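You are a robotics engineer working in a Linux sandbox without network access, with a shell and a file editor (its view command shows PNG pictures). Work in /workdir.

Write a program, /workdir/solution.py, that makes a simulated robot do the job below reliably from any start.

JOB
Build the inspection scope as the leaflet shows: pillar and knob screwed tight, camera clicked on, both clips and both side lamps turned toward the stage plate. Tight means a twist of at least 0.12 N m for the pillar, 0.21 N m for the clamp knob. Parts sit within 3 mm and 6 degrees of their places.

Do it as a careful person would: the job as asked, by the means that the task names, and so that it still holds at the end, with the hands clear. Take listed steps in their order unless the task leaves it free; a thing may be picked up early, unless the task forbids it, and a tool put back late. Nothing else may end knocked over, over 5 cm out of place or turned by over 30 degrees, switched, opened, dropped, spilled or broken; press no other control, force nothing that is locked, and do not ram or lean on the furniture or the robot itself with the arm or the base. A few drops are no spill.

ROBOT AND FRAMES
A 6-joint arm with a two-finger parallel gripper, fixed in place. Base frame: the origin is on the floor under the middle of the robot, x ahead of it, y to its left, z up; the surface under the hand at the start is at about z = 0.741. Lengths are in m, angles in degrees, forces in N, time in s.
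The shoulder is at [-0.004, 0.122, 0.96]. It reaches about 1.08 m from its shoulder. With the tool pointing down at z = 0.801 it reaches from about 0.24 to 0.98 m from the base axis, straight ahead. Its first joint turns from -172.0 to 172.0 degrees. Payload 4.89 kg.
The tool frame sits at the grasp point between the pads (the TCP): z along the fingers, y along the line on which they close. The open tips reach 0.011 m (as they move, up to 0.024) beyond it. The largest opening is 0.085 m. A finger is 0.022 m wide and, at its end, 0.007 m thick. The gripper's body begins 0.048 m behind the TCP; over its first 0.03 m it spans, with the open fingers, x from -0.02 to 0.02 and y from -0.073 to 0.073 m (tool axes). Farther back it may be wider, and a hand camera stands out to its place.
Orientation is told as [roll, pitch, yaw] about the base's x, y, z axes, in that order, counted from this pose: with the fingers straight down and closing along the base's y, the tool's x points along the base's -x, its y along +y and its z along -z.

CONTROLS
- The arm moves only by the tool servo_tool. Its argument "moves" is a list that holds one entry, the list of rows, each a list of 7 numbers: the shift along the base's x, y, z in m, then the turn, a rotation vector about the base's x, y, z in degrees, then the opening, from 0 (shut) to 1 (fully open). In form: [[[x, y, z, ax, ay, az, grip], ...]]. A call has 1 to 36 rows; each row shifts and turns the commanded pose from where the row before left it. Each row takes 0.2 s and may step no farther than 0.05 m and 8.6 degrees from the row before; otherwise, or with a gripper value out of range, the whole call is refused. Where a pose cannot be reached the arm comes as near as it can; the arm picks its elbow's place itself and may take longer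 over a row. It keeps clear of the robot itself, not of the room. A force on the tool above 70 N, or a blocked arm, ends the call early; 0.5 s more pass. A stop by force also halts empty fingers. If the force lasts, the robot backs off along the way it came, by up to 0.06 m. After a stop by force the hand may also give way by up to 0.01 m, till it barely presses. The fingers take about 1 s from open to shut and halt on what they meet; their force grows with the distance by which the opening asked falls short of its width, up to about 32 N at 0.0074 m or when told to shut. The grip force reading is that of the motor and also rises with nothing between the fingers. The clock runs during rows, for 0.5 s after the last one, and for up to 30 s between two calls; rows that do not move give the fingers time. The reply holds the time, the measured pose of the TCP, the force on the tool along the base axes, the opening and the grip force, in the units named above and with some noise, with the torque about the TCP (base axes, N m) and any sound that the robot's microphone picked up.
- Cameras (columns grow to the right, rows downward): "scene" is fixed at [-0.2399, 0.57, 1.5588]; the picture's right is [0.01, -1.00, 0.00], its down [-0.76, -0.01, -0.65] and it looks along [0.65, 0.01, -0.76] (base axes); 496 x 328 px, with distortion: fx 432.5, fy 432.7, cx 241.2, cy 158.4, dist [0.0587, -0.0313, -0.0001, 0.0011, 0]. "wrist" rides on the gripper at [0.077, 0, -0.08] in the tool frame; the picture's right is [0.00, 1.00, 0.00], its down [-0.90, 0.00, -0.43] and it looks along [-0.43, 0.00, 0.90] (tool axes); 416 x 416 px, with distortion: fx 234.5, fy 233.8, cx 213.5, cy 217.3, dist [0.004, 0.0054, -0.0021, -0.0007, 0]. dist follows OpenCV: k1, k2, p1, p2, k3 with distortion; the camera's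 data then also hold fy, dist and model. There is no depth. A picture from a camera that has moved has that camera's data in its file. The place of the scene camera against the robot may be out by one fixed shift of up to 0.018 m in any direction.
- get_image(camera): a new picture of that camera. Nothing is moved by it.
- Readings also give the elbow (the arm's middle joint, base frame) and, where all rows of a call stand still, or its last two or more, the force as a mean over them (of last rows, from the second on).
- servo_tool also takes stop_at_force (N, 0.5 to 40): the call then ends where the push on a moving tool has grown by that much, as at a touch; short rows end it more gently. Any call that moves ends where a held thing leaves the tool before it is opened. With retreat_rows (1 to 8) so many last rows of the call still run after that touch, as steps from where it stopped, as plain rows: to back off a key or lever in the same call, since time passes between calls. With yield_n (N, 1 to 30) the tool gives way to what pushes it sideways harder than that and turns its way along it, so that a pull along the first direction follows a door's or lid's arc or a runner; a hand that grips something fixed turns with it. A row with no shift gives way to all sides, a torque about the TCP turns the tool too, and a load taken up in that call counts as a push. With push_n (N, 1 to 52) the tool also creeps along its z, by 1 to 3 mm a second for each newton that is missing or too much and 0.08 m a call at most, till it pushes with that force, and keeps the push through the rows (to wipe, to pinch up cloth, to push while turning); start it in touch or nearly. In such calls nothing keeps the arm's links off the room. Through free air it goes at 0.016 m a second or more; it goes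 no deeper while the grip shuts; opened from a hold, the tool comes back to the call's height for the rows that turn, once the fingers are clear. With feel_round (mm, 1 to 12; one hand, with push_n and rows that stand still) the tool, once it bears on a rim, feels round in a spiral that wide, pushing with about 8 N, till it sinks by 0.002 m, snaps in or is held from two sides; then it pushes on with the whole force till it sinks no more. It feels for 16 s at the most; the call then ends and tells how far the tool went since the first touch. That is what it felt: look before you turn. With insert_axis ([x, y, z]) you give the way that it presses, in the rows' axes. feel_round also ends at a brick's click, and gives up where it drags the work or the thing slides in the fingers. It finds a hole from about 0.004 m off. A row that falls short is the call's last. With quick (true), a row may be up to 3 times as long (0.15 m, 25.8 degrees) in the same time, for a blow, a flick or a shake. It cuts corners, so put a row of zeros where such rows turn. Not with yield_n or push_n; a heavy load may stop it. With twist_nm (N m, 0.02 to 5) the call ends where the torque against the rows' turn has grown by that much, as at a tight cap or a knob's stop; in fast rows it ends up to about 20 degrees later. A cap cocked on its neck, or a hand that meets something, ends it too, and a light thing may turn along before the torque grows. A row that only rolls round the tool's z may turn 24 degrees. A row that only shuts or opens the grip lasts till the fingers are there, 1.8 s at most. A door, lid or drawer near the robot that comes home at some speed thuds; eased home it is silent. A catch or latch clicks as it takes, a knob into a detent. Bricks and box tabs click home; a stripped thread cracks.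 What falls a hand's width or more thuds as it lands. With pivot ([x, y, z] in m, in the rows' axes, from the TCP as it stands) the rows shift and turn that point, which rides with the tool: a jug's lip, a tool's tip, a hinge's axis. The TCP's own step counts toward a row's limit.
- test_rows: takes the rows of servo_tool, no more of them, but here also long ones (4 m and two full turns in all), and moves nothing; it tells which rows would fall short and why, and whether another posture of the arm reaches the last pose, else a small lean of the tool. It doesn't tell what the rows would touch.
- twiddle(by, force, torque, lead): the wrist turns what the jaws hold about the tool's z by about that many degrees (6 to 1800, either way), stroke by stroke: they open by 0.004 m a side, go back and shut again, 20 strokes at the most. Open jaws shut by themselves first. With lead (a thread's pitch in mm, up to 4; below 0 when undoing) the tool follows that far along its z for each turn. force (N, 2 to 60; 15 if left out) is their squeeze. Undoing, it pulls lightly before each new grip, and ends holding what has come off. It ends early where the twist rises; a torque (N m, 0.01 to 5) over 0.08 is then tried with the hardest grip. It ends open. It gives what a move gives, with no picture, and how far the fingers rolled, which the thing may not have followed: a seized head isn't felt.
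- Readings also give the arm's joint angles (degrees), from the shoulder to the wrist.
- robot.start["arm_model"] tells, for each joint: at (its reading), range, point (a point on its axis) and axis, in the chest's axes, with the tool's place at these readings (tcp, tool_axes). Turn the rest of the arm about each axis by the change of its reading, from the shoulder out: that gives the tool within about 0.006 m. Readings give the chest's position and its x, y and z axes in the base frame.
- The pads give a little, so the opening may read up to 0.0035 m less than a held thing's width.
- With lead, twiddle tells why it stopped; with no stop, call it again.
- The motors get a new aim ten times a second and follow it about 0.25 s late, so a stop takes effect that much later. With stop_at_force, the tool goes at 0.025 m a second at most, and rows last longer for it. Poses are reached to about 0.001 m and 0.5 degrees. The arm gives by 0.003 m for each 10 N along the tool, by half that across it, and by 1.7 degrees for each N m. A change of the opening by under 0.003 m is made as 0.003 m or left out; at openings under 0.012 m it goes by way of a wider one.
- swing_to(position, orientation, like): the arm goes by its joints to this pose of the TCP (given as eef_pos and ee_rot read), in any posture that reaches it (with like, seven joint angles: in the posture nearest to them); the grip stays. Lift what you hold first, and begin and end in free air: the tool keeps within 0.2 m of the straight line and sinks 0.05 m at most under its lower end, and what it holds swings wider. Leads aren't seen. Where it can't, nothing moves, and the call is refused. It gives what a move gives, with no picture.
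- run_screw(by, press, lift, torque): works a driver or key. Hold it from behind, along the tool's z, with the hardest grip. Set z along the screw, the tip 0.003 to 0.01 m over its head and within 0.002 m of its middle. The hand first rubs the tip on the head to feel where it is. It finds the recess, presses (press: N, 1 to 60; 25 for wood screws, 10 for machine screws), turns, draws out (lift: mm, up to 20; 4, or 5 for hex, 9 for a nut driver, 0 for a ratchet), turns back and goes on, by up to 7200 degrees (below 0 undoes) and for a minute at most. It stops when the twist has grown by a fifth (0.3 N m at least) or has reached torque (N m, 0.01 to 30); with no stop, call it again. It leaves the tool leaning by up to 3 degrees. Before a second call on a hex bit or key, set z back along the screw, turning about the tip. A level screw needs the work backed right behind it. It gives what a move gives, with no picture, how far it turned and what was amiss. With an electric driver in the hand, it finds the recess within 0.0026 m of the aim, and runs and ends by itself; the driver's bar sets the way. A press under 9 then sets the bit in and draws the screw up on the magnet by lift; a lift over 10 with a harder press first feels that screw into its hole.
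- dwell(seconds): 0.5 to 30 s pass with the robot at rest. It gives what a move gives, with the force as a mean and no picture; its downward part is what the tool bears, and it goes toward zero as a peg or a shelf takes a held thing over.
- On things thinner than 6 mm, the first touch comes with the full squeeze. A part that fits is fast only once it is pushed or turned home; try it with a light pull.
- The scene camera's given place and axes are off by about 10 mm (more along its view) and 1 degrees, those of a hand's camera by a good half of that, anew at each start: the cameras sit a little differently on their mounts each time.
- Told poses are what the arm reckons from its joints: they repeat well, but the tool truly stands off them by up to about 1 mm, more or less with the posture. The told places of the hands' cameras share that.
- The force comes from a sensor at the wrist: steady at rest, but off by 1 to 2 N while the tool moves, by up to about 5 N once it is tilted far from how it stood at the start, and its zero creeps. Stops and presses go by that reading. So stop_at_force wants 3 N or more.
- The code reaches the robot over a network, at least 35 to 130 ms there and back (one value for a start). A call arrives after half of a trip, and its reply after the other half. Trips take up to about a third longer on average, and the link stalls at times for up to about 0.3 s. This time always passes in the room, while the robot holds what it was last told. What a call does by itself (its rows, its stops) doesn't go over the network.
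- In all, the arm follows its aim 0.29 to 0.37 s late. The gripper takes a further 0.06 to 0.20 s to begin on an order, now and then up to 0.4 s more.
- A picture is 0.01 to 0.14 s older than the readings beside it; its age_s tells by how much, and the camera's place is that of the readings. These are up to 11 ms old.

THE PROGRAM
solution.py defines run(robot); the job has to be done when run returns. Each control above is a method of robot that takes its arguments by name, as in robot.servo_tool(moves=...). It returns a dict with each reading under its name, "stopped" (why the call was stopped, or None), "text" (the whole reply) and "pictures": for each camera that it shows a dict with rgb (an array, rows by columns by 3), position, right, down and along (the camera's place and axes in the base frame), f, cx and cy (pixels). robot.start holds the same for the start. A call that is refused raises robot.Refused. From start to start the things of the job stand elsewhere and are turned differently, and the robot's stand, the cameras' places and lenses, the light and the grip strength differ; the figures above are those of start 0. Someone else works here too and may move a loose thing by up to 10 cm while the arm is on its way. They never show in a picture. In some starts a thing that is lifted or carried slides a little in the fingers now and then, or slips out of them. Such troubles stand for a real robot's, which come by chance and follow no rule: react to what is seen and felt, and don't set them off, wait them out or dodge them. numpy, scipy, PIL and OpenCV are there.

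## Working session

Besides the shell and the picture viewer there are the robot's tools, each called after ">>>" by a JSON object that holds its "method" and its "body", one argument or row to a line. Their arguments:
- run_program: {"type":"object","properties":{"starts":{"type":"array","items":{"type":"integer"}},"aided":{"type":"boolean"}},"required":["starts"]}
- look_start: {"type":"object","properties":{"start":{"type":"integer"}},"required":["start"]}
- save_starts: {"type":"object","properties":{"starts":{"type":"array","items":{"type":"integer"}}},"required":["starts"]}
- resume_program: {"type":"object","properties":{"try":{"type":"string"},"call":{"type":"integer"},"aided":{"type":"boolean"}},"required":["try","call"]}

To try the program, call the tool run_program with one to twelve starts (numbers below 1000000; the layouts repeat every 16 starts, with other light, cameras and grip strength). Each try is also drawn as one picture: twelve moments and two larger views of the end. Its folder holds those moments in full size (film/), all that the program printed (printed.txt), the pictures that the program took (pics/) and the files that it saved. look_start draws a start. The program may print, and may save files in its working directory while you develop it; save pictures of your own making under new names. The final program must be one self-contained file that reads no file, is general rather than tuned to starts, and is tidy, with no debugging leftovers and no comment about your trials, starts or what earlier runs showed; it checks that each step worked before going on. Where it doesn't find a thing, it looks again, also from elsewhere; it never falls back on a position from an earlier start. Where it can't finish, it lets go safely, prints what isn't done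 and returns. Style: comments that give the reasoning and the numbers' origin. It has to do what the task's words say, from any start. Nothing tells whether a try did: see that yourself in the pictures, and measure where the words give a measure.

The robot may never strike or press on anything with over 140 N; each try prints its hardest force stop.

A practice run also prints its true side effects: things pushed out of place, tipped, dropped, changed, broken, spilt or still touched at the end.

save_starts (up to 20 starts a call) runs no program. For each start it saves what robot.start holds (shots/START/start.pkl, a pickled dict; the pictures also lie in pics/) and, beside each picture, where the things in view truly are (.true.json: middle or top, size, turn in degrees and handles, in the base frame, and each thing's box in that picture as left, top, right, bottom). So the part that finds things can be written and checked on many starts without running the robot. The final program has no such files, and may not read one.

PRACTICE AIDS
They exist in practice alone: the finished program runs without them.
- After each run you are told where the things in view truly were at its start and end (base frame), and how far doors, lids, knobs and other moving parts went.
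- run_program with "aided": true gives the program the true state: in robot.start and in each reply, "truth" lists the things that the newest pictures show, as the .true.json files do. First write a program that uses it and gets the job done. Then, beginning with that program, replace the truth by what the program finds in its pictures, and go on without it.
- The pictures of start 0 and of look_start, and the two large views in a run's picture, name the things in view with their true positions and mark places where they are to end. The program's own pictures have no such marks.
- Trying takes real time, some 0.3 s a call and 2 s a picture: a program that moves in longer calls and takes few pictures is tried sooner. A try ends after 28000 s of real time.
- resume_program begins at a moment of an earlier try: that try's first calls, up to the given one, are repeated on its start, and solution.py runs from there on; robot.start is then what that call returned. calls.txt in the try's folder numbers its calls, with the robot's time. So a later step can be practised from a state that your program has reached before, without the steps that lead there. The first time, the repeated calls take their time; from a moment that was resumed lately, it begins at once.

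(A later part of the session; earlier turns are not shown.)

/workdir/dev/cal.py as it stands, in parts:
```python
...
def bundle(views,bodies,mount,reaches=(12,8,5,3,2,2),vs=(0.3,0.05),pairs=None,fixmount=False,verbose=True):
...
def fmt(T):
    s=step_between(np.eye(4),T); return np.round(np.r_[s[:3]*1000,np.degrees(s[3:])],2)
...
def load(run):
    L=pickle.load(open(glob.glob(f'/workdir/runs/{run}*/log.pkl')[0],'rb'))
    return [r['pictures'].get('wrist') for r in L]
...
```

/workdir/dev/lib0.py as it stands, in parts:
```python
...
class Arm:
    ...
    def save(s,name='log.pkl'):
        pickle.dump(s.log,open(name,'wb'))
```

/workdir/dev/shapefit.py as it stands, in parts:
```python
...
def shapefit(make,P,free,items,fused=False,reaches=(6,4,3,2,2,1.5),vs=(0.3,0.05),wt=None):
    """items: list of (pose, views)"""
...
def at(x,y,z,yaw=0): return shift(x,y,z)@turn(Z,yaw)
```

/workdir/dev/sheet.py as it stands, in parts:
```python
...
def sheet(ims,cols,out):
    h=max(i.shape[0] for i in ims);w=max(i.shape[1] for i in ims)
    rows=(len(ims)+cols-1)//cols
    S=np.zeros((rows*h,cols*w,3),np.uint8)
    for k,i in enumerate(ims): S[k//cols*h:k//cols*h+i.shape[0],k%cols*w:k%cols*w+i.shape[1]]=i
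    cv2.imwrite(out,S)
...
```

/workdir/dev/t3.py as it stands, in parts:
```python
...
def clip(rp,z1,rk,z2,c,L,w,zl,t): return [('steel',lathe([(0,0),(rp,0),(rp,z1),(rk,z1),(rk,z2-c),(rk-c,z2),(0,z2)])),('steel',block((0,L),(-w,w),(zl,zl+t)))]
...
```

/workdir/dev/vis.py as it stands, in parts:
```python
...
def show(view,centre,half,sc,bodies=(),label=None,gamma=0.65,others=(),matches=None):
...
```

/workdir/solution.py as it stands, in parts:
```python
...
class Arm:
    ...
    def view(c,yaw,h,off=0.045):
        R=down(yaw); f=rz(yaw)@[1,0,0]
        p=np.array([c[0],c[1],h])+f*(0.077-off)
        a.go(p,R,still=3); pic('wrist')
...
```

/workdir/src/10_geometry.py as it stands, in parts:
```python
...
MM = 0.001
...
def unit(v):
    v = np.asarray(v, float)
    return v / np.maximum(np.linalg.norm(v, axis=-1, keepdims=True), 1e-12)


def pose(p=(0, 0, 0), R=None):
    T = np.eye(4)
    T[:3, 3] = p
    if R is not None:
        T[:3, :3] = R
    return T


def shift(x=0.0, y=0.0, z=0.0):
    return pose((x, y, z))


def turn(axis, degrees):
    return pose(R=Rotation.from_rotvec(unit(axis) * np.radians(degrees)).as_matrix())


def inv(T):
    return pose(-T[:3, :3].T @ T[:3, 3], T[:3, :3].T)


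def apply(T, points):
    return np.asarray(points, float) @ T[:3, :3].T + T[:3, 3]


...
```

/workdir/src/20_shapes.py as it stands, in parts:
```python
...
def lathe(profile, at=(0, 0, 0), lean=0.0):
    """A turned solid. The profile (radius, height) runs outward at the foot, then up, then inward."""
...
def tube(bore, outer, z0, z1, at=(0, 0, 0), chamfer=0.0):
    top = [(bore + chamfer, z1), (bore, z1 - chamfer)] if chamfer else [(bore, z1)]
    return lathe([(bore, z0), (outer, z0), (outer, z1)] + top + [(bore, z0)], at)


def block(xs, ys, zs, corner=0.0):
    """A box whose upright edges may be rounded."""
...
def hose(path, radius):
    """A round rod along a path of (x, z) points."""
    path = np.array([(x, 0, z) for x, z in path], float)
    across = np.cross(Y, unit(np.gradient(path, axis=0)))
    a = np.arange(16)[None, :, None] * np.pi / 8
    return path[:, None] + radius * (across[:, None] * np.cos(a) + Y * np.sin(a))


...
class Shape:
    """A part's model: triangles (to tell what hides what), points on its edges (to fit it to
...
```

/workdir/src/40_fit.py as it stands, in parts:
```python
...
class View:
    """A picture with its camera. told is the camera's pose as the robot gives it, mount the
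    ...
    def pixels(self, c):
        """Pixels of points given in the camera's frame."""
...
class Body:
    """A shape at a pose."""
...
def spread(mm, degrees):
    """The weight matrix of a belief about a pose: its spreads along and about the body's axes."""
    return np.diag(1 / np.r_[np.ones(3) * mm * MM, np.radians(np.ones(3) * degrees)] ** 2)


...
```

View /workdir/v/a.png

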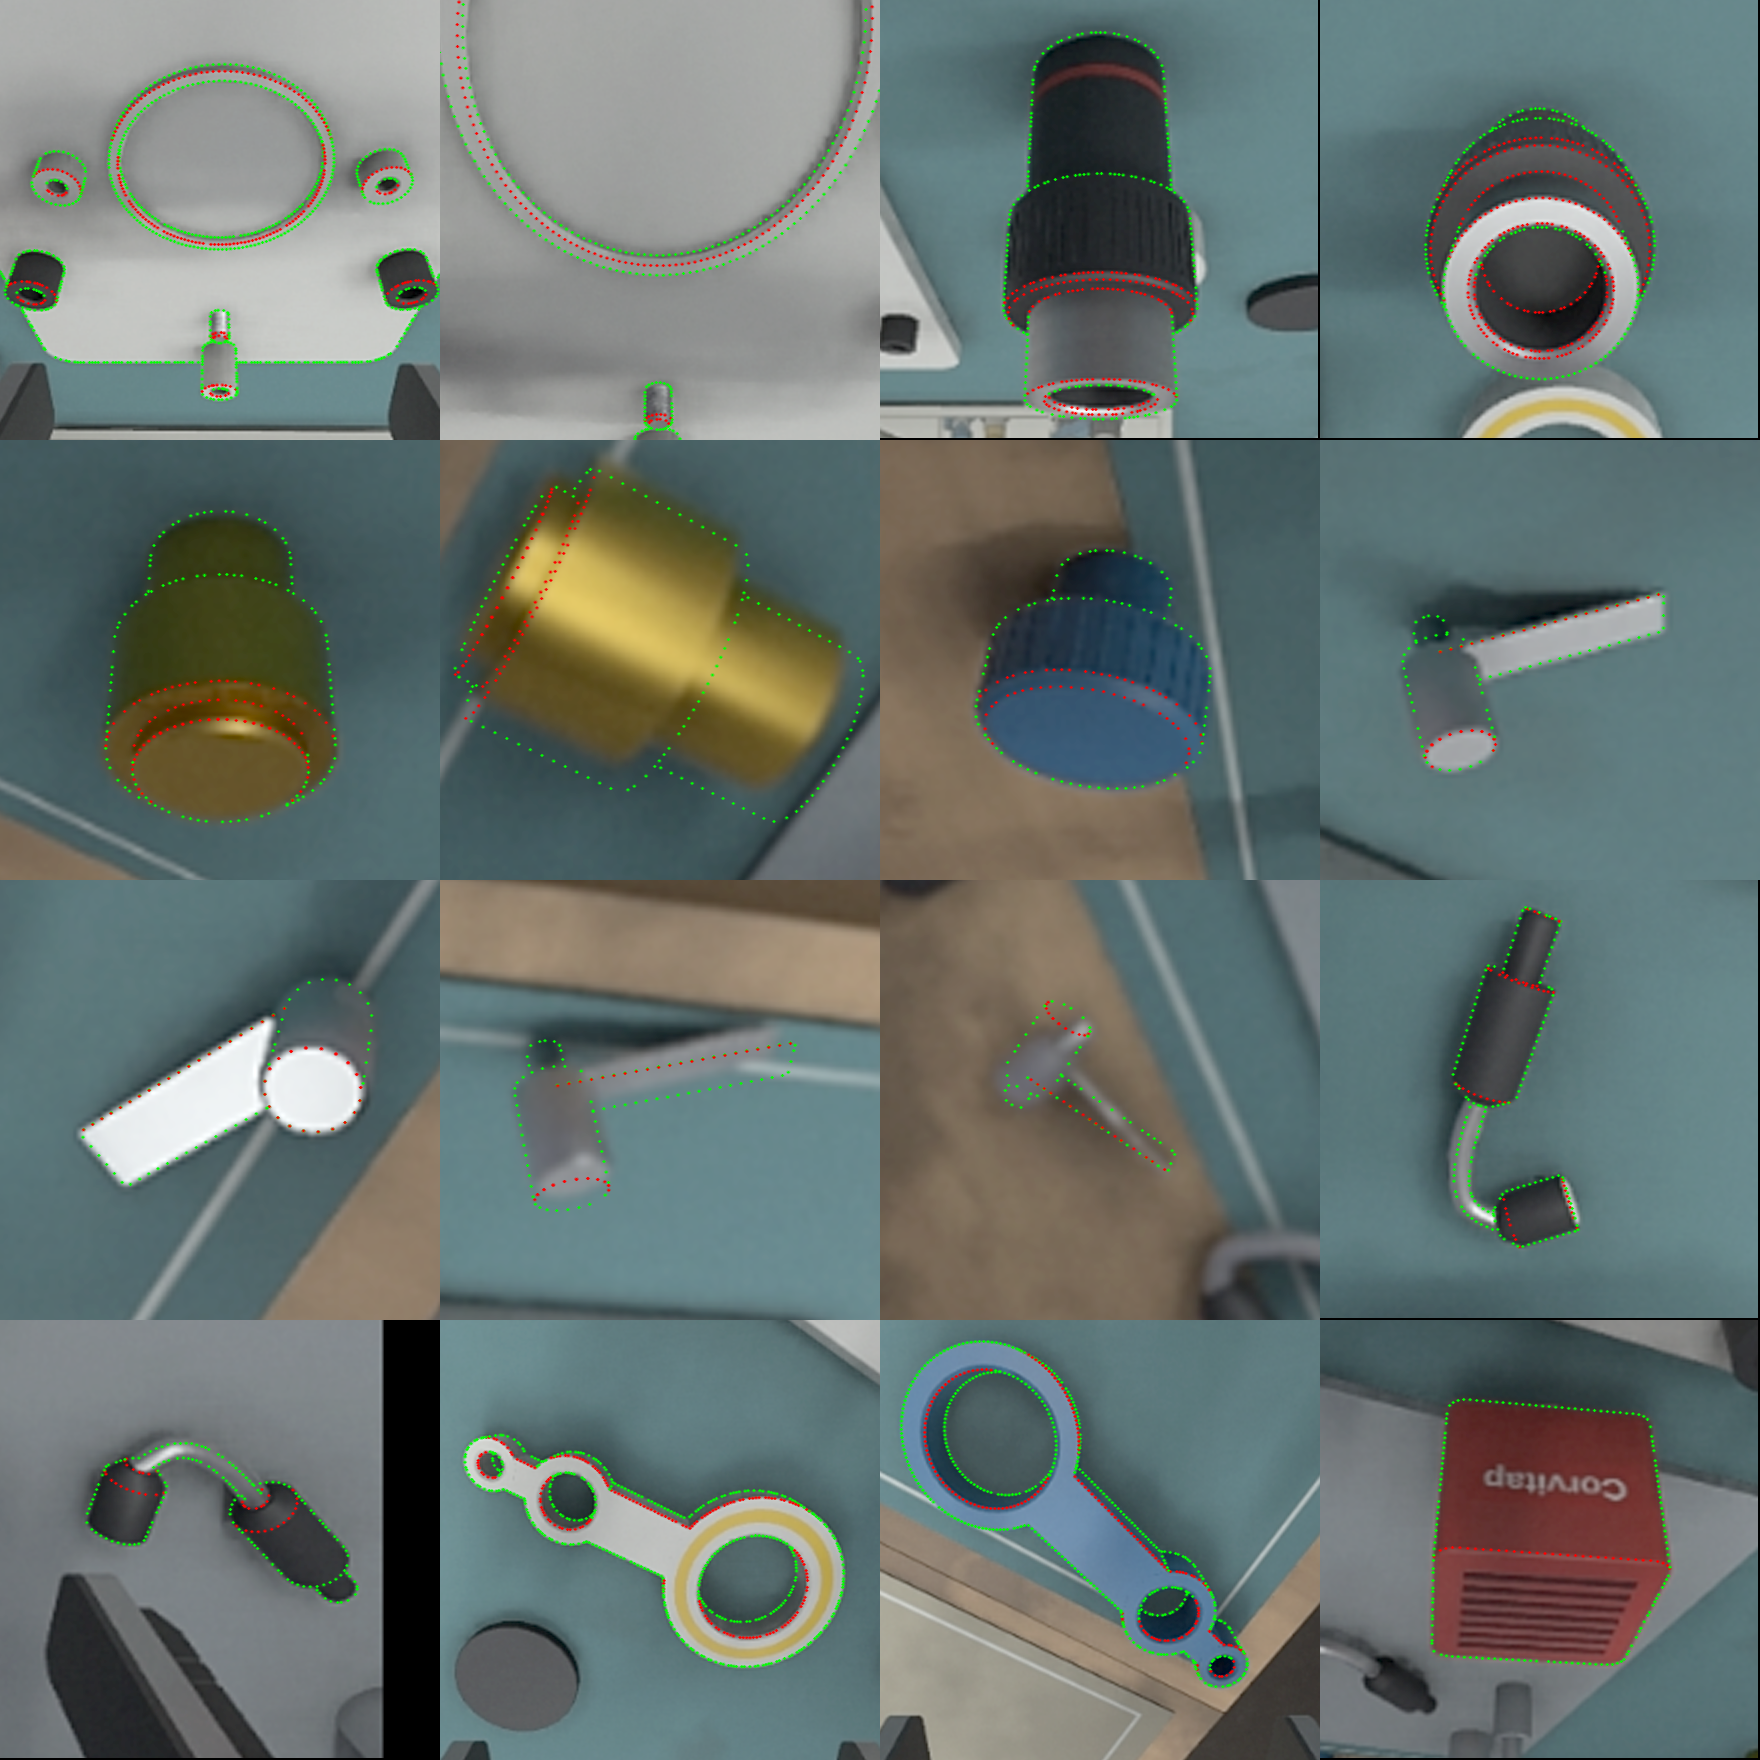

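```bash
cd /workdir; cat > src/50_arm.py <<'EOF'


# ---------------------------------------------------------------- the hand and the arm

FULL = 0.0853                        # the opening that the fingers read when wide open
DOWN = pose(R=np.diag([-1.0, 1.0, -1.0]))      # the tool at roll = pitch = yaw = 0
LENS = np.array([0.077, 0.0, -0.080])          # the hand camera in the tool's frame
PAD_LENGTH, PAD_WIDTH = 0.0375, 0.022


def tip_reach(opening):
    """How far the tips stand beyond the TCP: each finger swings on a link of 57.5 mm, which
    gives the stated 11 mm when open and 24 mm when shut."""
    return 0.011 - 0.044 + np.sqrt(0.0575 ** 2 - (0.037 - (FULL - opening) / 2) ** 2)


class Box:
    def __init__(self, T, half):
        self.T, self.half = T, np.asarray(half, float)
        self.corners = apply(T, self.half * (np.indices((2, 2, 2)).reshape(3, -1).T * 2 - 1))

    def distance(self, points):
        """Distance to the box, below zero inside it."""
        q = np.abs((points - self.T[:3, 3]) @ self.T[:3, :3]) - self.half
        return np.linalg.norm(np.maximum(q, 0), axis=-1) + np.minimum(q.max(-1), 0)

    def wire(self, pitch):
        """Points along the box's edges."""
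        c = self.corners
        return np.concatenate([np.linspace(c[i], c[i + k], 2 + int(np.linalg.norm(c[i] - c[i + k]) / pitch))
                               for k in (1, 2, 4) for i in range(8) if not i & k])


def link(a, b, width, thickness):
    """A box from a to b, which are (y, z) in the tool's frame, in mm; its width lies along x."""
    a, b = np.array([0.0, *a]), np.array([0.0, *b])
    along = unit(b - a)
    return Box(pose((a + b) / 2 * MM, np.c_[X, np.cross(along, X), along]),
               np.array([width, thickness, np.linalg.norm(b - a)]) / 2 * MM)


@functools.lru_cache(maxsize=None)
def hand_boxes(tenths):
    """The hand's +y half at an opening in tenths of a mm, as measured in pictures of it: pad,
    finger back, knuckle, outer link, inner link, palm; then the camera and its strut."""
    h, tip = tenths / 20, tip_reach(tenths * 1e-4) / MM
    elbow = (54 + 0.26 * h, -62 - 0.62 * h)
    along = np.array([-0.43, 0, 0.90])
    camera = pose(LENS - 0.013 * along) @ turn(Y, -25.6)
    return [link((h + 3.3, tip - 37.5), (h + 3.3, tip), 22, 6.6),
            link((h + 8, tip - 42), (h + 8, tip - 4), 16, 9),
            link((h + 14.5, tip - 54), (h + 14.5, tip - 37.5), 29, 25),
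            link((h + 21, tip - 42), elbow, 29, 19),
            link((13.2, -80), (h + 7.6, tip - 41), 39, 13),
            link((0, -110), (0, -62), 38, 76),
            Box(camera, (0.017, 0.017, 0.016)),
            Box(shift(0.052, 0, -0.115) @ turn(Y, -28), (0.025, 0.008, 0.007))]


def blind_spots(view, tool, opening):
    """The pixels that the fingers and their links cover."""
    mask = np.zeros(view.rgb.shape[:2], np.uint8)
    for box in hand_boxes(round(opening * 1e4))[:6]:
        for side in (1, -1):
            c = apply(inv(view.T) @ tool, box.wire(0.01) * (1, side, 1))
            uv = view.pixels(c[c[:, 2] > 0.02])
            cv2.fillConvexPoly(mask, cv2.convexHull(np.round(uv).astype(np.int32)), 1)
    return cv2.dilate(mask, np.ones((5, 5), np.uint8)) > 0


class Kinematics:
    """The arm's inverse kinematics, in the posture that it starts in (elbow up, wrist down).
    The lengths are taken from the start's arm_model."""

    def __init__(self, start):
        m = start["arm_model"]
        p, axis = np.array(m["point"]), np.array(m["axis"])
        self.foot = np.array(start["chest position"]) + p[0]
        left = axis[1]

        def across(v):
            return np.linalg.norm(v - left * (v @ left))

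        self.upper, self.fore = across(p[3] - p[1]), across(p[4] - p[3])
        self.side = (p[5] - p[0]) @ left
        self.knuckle = abs((p[6] - p[5]) @ axis[5])
        self.hand = (np.array(m["tcp"]) - p[5]) @ np.array(m["tool_axes"][2])

    def solve(self, T):
        """For tool poses (n, 4, 4): the elbow's bend, the second wrist joint and the roll joint in
        degrees (the bend is 0 out of reach), and points along the links with their radii."""
        tool = T[:, :3, 2]
        wrist = T[:, :3, 3] - self.hand * tool
        w = wrist - self.foot
        q1 = np.arctan2(w[:, 1], w[:, 0]) - np.arcsin(self.side / np.maximum(np.hypot(w[:, 0], w[:, 1]), 0.14))
        out = np.c_[np.cos(q1), np.sin(q1), 0 * q1]
        left = np.cross(Z, out)
        ahead = unit(np.cross(tool, left))
        second = wrist - self.knuckle * ahead
        u, z = ((second - self.foot) * out).sum(1), second[:, 2] - self.foot[2]
        bend = np.arccos(np.clip((u * u + z * z - self.upper ** 2 - self.fore ** 2)
                                 / (2 * self.upper * self.fore), -1, 1))
        q2 = np.arctan2(u, z) - np.arctan2(self.fore * np.sin(bend), self.upper + self.fore * np.cos(bend))
        elbow = self.foot + self.upper * (np.sin(q2)[:, None] * out + np.cos(q2)[:, None] * Z)
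        first = second - self.side * left
        roll = np.arctan2((T[:, :3, 1] * ahead).sum(1), -(T[:, :3, 0] * ahead).sum(1))
        swing = np.arccos(np.clip((tool * left).sum(1), -1, 1))
        # Housings as strings of balls; their lengths and radii are those seen in the pictures.
        links = ((elbow - 0.02 * left, elbow + 0.16 * left, 0.062, 4), (elbow, first, 0.044, 11),
                 (first - 0.025 * left, second, 0.046, 6), (second - 0.025 * ahead, wrist, 0.046, 5),
                 (wrist - 0.025 * tool, wrist + (self.hand - 0.138) * tool, 0.043, 7))
        balls = np.concatenate([np.linspace(a, b, n, axis=1) for a, b, _, n in links], 1)
        radii = np.concatenate([np.full(n, r) for _, _, r, n in links])
        return np.degrees(bend), np.degrees(swing), np.degrees(roll), balls, radii
EOF
sed -i '1i import functools\n' src/10_geometry.py
cat > src/30_models.py <<'EOF'


# ---------------------------------------------------------------- the parts
# All measures in mm, fitted to close pictures of the parts. A part's z is its axis, from its foot.
# The base's frame lies on its top, with the label toward -y.

STAGE_AT, PILLAR_AT, ROD_AT = (0, -22, 0), (0, 58, 0), (0, 88, 0)
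CLIPS_AT, LAMPS_AT = ((48, -22, 0), (-48, -22, 0)), ((68, 24, 0), (-68, 24, 0))


def arm_shape(colour, height, bore, outer):
    """The ring lamp and the lens arm: a ring 80 mm ahead of the pillar's eye, the rod's eye 30 mm behind."""
    return Shape([(colour, tube(bore, outer, 0, height, (0, -80, 0), 1)),
                  (colour, tube(10.4, 16, 0, height, chamfer=1)),
                  (colour, tube(4.4, 9, 0, height, (0, 30, 0), 1)),
                  (colour, block((-10.8, 10.8), (-77 + bore, -11.7), (0, height))),
                  (colour, block((-6, 6), (13, 24), (0, height)))], fused=True)


def lamp_shape():
    t = np.linspace(0, 1, 9)[:, None]
    knots = np.array([(0, 40), (0, 57.5), (0.8, 67.5), (13.3, 67.4)])
    neck = (1 - t) ** 3 * knots[0] + 3 * t * (1 - t) * ((1 - t) * knots[1] + t * knots[2]) + t ** 3 * knots[3]
    return Shape([("black", lathe([(0, 0), (3.9, 0), (3.9, 13), (7.4, 13), (7.4, 37), (3, 40), (0, 40)])),
                  ("steel", hose(neck, 2.3)),
                  ("black", lathe([(0, 0), (3.5, 0), (6.9, 3.5), (6.9, 17.7), (0, 17.7)], (13.3, 0, 67.4), 126.5))])


SHAPES = {
    "base": Shape([("white", block((-84.6, 84.6), (-101.6, 101.6), (-14, 0), 13.7)),
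                   ("white", tube(30.2, 33, 0, 3.2, STAGE_AT)),
                   ("steel", lathe([(0, 0), (4, 0), (4, 11), (3, 12), (0, 12)], PILLAR_AT)),
                   ("white", tube(4.3, 8, 0, 22, ROD_AT))]
                  + [("white", tube(3, 7, 0, 8, at)) for at in CLIPS_AT]
                  + [("black", tube(4.8, 9, 0, 14, at)) for at in LAMPS_AT]),
    "pillar": Shape([("steel", lathe([(0, 0), (10, 0), (10, 127), (9, 128), (3, 128), (3, 147.3),
                                      (2.3, 148), (0, 148)]))]),
    "rod": Shape([("steel", lathe([(0, 0), (4, 0), (4, 131.2), (3.2, 132), (0, 132)]))]),
    "plate": Shape([("black", lathe([(0, 0), (28.9, 0), (28.9, 8), (0, 8)]))]),
    "long sleeve": Shape([("black", tube(10.4, 15, 0, 60, chamfer=1))]),
    "short sleeve": Shape([("black", tube(10.4, 15, 0, 30, chamfer=1))]),
    "clip": Shape([("steel", lathe([(0, 0), (2.4, 0), (2.4, 7), (5.4, 7), (5.4, 18), (4.7, 21.5), (0, 21.5)])),
                   ("steel", block((0, 32.1), (-4.5, 4.5), (7.3, 8.2)))]),
    "ring lamp": arm_shape("white", 18, 22, 36),
    "lens arm": arm_shape("blue", 22, 19.4, 26),
    "washer": Shape([("steel", tube(3.8, 15, 0, 6, chamfer=1))]),
    "knob": Shape([("blue", lathe([(0, 0), (9, 0), (9, 13.5), (16, 13.5), (16, 25.4), (14.4, 27), (0, 27)]))]),
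    "lamp": lamp_shape(),
    "lens": Shape([("black", lathe([(0, 0), (19, 0), (19, 48), (23, 48), (23, 72.8), (21.8, 74), (0, 74)])),
                   ("steel", tube(11.6, 17, 74, 94, chamfer=1))]),
    "adapter": Shape([("brass", lathe([(0, 0), (11, 0), (11, 16), (16, 16), (16, 36), (12, 36), (12, 40), (0, 40)]))]),
    "camera": Shape([("red", block((-23, 23), (-23, 23), (6, 46), 4)), ("black", tube(13, 17, 0, 6))]),
}
EOF
cat > dev/t4.py <<'EOF'
exec(open('/workdir/dev/shapefit.py').read())
V=a(1,4,6,7,8,9,10,11)+b(0,1,12,24,26)
bd=Body(SHAPES['base'],at(.7499,.0155,.756,-89.55))
M=bundle(V,[bd],M,reaches=(4,3,2,2),vs=(0.5,0.1));np.save('dev/mount7.npy',M)
V=[View(C[i],blind=bl) for i in range(4)]
bd=Body(SHAPES['base'],at(.511,.671,.756,-45));M2=bundle(V,[bd],np.eye(4),reaches=(16,12,8,5),vs=(6,0.5),verbose=False);M2=bundle(V,[bd],M2,vs=(.5,.1));np.save('dev/mount2.npy',M2)
def tool_of(r): return pose(r['eef_pos'],Rotation.from_euler('xyz',r['ee_rot'],degrees=True).as_matrix())@DOWN
s=pickle.load(open('shots/7/start.pkl','rb'));K=inv(tool_of(s))@View(s['pictures']['wrist']).told
ims=[]
def pads(w,t,l,tip,hw,bw,bt,bz):
    return [('black',block((-hw,hw),sorted((s*w,s*(w+t))),(tip-l,tip))) for s in (1,-1)]
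for i,w in zip(range(26,33),(.0853,.0685,.0512,.0344,.0211,.0104,0)):
    v=View(B[i],M);T=v.told@inv(K)
    P=dict(w=w*500,t=6.6,l=37.5,tip=tip_reach(w)*1000,hw=11,bw=0,bt=0,bz=0)
    v.blind=blind_spots(v,T,w);im=show(v,None,208,1.5);im[cv2.resize((v.blind^ndimage.binary_erosion(v.blind)).astype(np.uint8),None,fx=1.5,fy=1.5)>0]=(0,255,255)
    v.blind[:]=0
    if i in (26,29,31): ims.append(im)
    print(w*500,P['tip']);bb=shapefit(pads,P,['w','t','l','tip'],[(T,[v])],reaches=(3,2,2),vs=(.001,.001),wt=spread((2,2,.001),.01));print(fmt(inv(T)@bb[0].T))
    if i in (26,29,31): ims.append(show(v,apply(T,(0,0,0)),125,2.5,bb))
sheet(ims[::2]+ims[1::2],3,'v/a.png')
kin=Kinematics(s);print(kin.__dict__)
for r in pickle.load(open('runs/006_start2/log.pkl','rb'))+pickle.load(open('runs/006_start7/log.pkl','rb'))[2:4]:
    l=r['last'];o=kin.solve(tool_of(l)[None]);print(np.ravel(o[:3]).round(1),np.array(l['joint angles'])[[3,5,6]],fmt(inv(tool_of(l))@View(r['pictures']['wrist']).told@inv(K)) if 'wrist' in r['pictures'] else '')
EOF
python3 dev/t4.py
```

```text
mount [-2.56 -2.46 -1.9  -0.24 -0.31 -0.1 ]
 [0.7499 0.0155 0.7557] yaw -89.54 tilt 0.04
0 [0.07 0.18 0.35 0.02 0.01 0.  ] [0.69]
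1 [-0.07 -0.04  0.01  0.01  0.01  0.01] [0.77]
2 [-0.05 -0.04 -0.09 -0.   -0.    0.02] [0.78]
3 [ 0.05 -0.08 -0.06  0.04  0.01  0.02] [0.78]
4 [ 0.13 -0.23 -0.06 -0.    0.    0.02] [0.76]
5 [-0.04  0.04 -0.22 -0.   -0.01 -0.01] [0.75]
6 [-0.   -0.01 -0.08  0.02 -0.01 -0.01] [0.76]
7 [ 0.07 -0.07 -0.13  0.02 -0.02 -0.01] [0.75]
8 [-0.01  0.16 -0.05  0.06  0.02  0.02] [0.73]
9 [ 0.09 -0.21  0.02 -0.14  0.01  0.01] [0.64]
10 [-0.21  0.1  -0.   -0.09 -0.01 -0.01] [0.72]
11 [ 0.01  0.11  0.11  0.04 -0.01 -0.03] [0.71]
12 [-0.04  0.1   0.2   0.02 -0.   -0.03] [0.68]
mount [-1.23 -9.   -9.34  0.35  0.18  0.19]
 [0.5087 0.6722 0.754 ] yaw -45.09 tilt 0.06
0 [-0.11 -0.05 -0.18 -0.01  0.01  0.01] [0.69]
1 [-0.02  0.1   0.03  0.01 -0.   -0.  ] [0.69]
2 [ 0.06  0.08 -0.04 -0.01 -0.03 -0.  ] [0.68]
3 [ 0.06 -0.14  0.19  0.01  0.02 -0.01] [0.61]
42.65 11.01420225336363
pads w=43.48(0.16) t=6.62(0.06) l=37.17(0.18) tip=11.13(0.34) | q [0.58]
    at [0.6194 0.0517 0.9494] yaw 179.6 tilt 179.7
[-0.11  0.42  0.   -0.   -0.    0.  ]
34.25 16.882762553812118
pads w=34.86(0.14) t=6.53(0.06) l=37.31(0.21) tip=17.00(0.39) | q [0.59]
    at [0.6189 0.0517 0.9495] yaw 179.6 tilt 179.8
[ 0.12  0.4   0.    0.   -0.   -0.  ]
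25.6 20.928169818750572
pads w=26.42(0.12) t=5.11(0.06) l=37.18(0.27) tip=20.94(0.45) | q [0.57]
    at [0.619  0.0517 0.9495] yaw 179.6 tilt 179.8
[ 0.03  0.39  0.    0.   -0.   -0.  ]
17.2 23.32803476067668
pads w=17.75(0.09) t=4.99(0.06) l=38.32(0.35) tip=23.87(0.49) | q [0.58]
    at [0.6185 0.0516 0.9494] yaw 179.6 tilt 179.7
[ 0.75  0.35  0.    0.   -0.   -0.  ]
10.55 24.290836963689056
pads w=11.48(0.07) t=5.01(0.06) l=37.14(0.40) tip=24.43(0.52) | q [0.6]
    at [0.6195 0.0516 0.9494] yaw 179.6 tilt 179.7
[-0.22  0.34  0.    0.    0.    0.  ]
5.2 24.49823910347168
pads w=5.98(0.04) t=6.60(0.07) l=37.01(0.39) tip=24.62(0.53) | q [0.57]
    at [0.6196 0.0516 0.9494] yaw 179.6 tilt 179.7
[-0.37  0.34  0.    0.   -0.    0.  ]
0 24.221739749853818
pads w=-0.00(0.03) t=6.61(0.07) l=36.67(0.29) tip=24.16(0.53) | q [0.58]
    at [0.6201 0.0515 0.9494] yaw 179.6 tilt 179.7
[-0.81  0.29  0.    0.   -0.   -0.  ]
{'foot': array([0.06  , 0.0001, 0.9601]), 'upper': np.float64(0.4250128561663184), 'fore': np.float64(0.392014906079262), 'side': np.float64(0.13393776), 'knuckle': np.float64(0.09994152), 'hand': np.float64(0.24202769999999998)}
[48.4 90.2  1.6] [48.4 90.2  1.6] [ 0.78  0.21  0.04 -0.04  0.03 -0.09]
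[ 56.7  89.9 -86. ] [ 56.7  89.9 -86. ] [-1.1  -0.15  0.13  0.07  0.05 -0.08]
[59.5 90.1 89.1] [59.5 90.1 89.1] [ 1.23 -1.58  0.09 -0.02  0.09 -0.1 ]
[88.5 90.7  1.9] [88.5 90.6  1.8] [ 1.12 -0.12 -0.55 -0.06  0.02 -0.11]
[ 61.9  89.2 -26.4] [ 62.   89.2 -26.4] [ 1.23  0.1  -0.05 -0.03  0.04 -0.08]
[ 63.4  89.4 -19.3] [ 63.4  89.4 -19.4] [ 1.19 -0.07  0.03 -0.04  0.03 -0.13]
[66.2 89.8 -4.6] [66.2 89.7 -4.5] [ 1.36 -0.03 -0.29 -0.04  0.02 -0.05]
[67.3 89.8 -6.2] [67.3 89.8 -6.2] [ 1.05 -0.24 -0.05 -0.03 -0.01 -0.05]
[ 92.5  90.  -22.5] [ 92.5  90.  -22.5] [ 0.83  0.16 -0.32 -0.01  0.01 -0.12]
[101.5  90.  -22.4] [101.5  90.  -22.4] [ 1.13 -0.3  -0.3  -0.    0.03 -0.11]
[103.3  89.9  34.3] [103.3  89.9  34.3] [ 1.61 -0.81  0.24 -0.    0.03 -0.12]
[105.1  89.8 -80.6] [105.1  89.8 -80.7] [-0.46  0.21 -0.06  0.05  0.01 -0.13]
[93.8 90.   2.5] [93.8 90.   2.4] [ 0.66 -0.14  0.22 -0.05  0.04 -0.13]
[102.8  90.    2.4] [102.8  90.    2.4] [ 0.8  -0.   -0.48 -0.05  0.04 -0.13]
[107.   90.   59.7] [106.9  90.   59.7] [ 1.45 -0.99  0.1   0.03  0.1  -0.06]
[104.3  89.9 -55. ] [104.4  89.9 -55. ] [-0.38  0.37  0.03  0.02 -0.03 -0.12]
[133.3  81.8 -12.3] [133.3  81.9 -12.3] [ 0.95  0.44 -0.46 -0.01  0.02 -0.04]
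[ 81.7  45.5 -78.9] [ 81.6  45.6 -78.8] 
[  81.6   45.6 -169. ] [  81.6   45.6 -169. ] 
```

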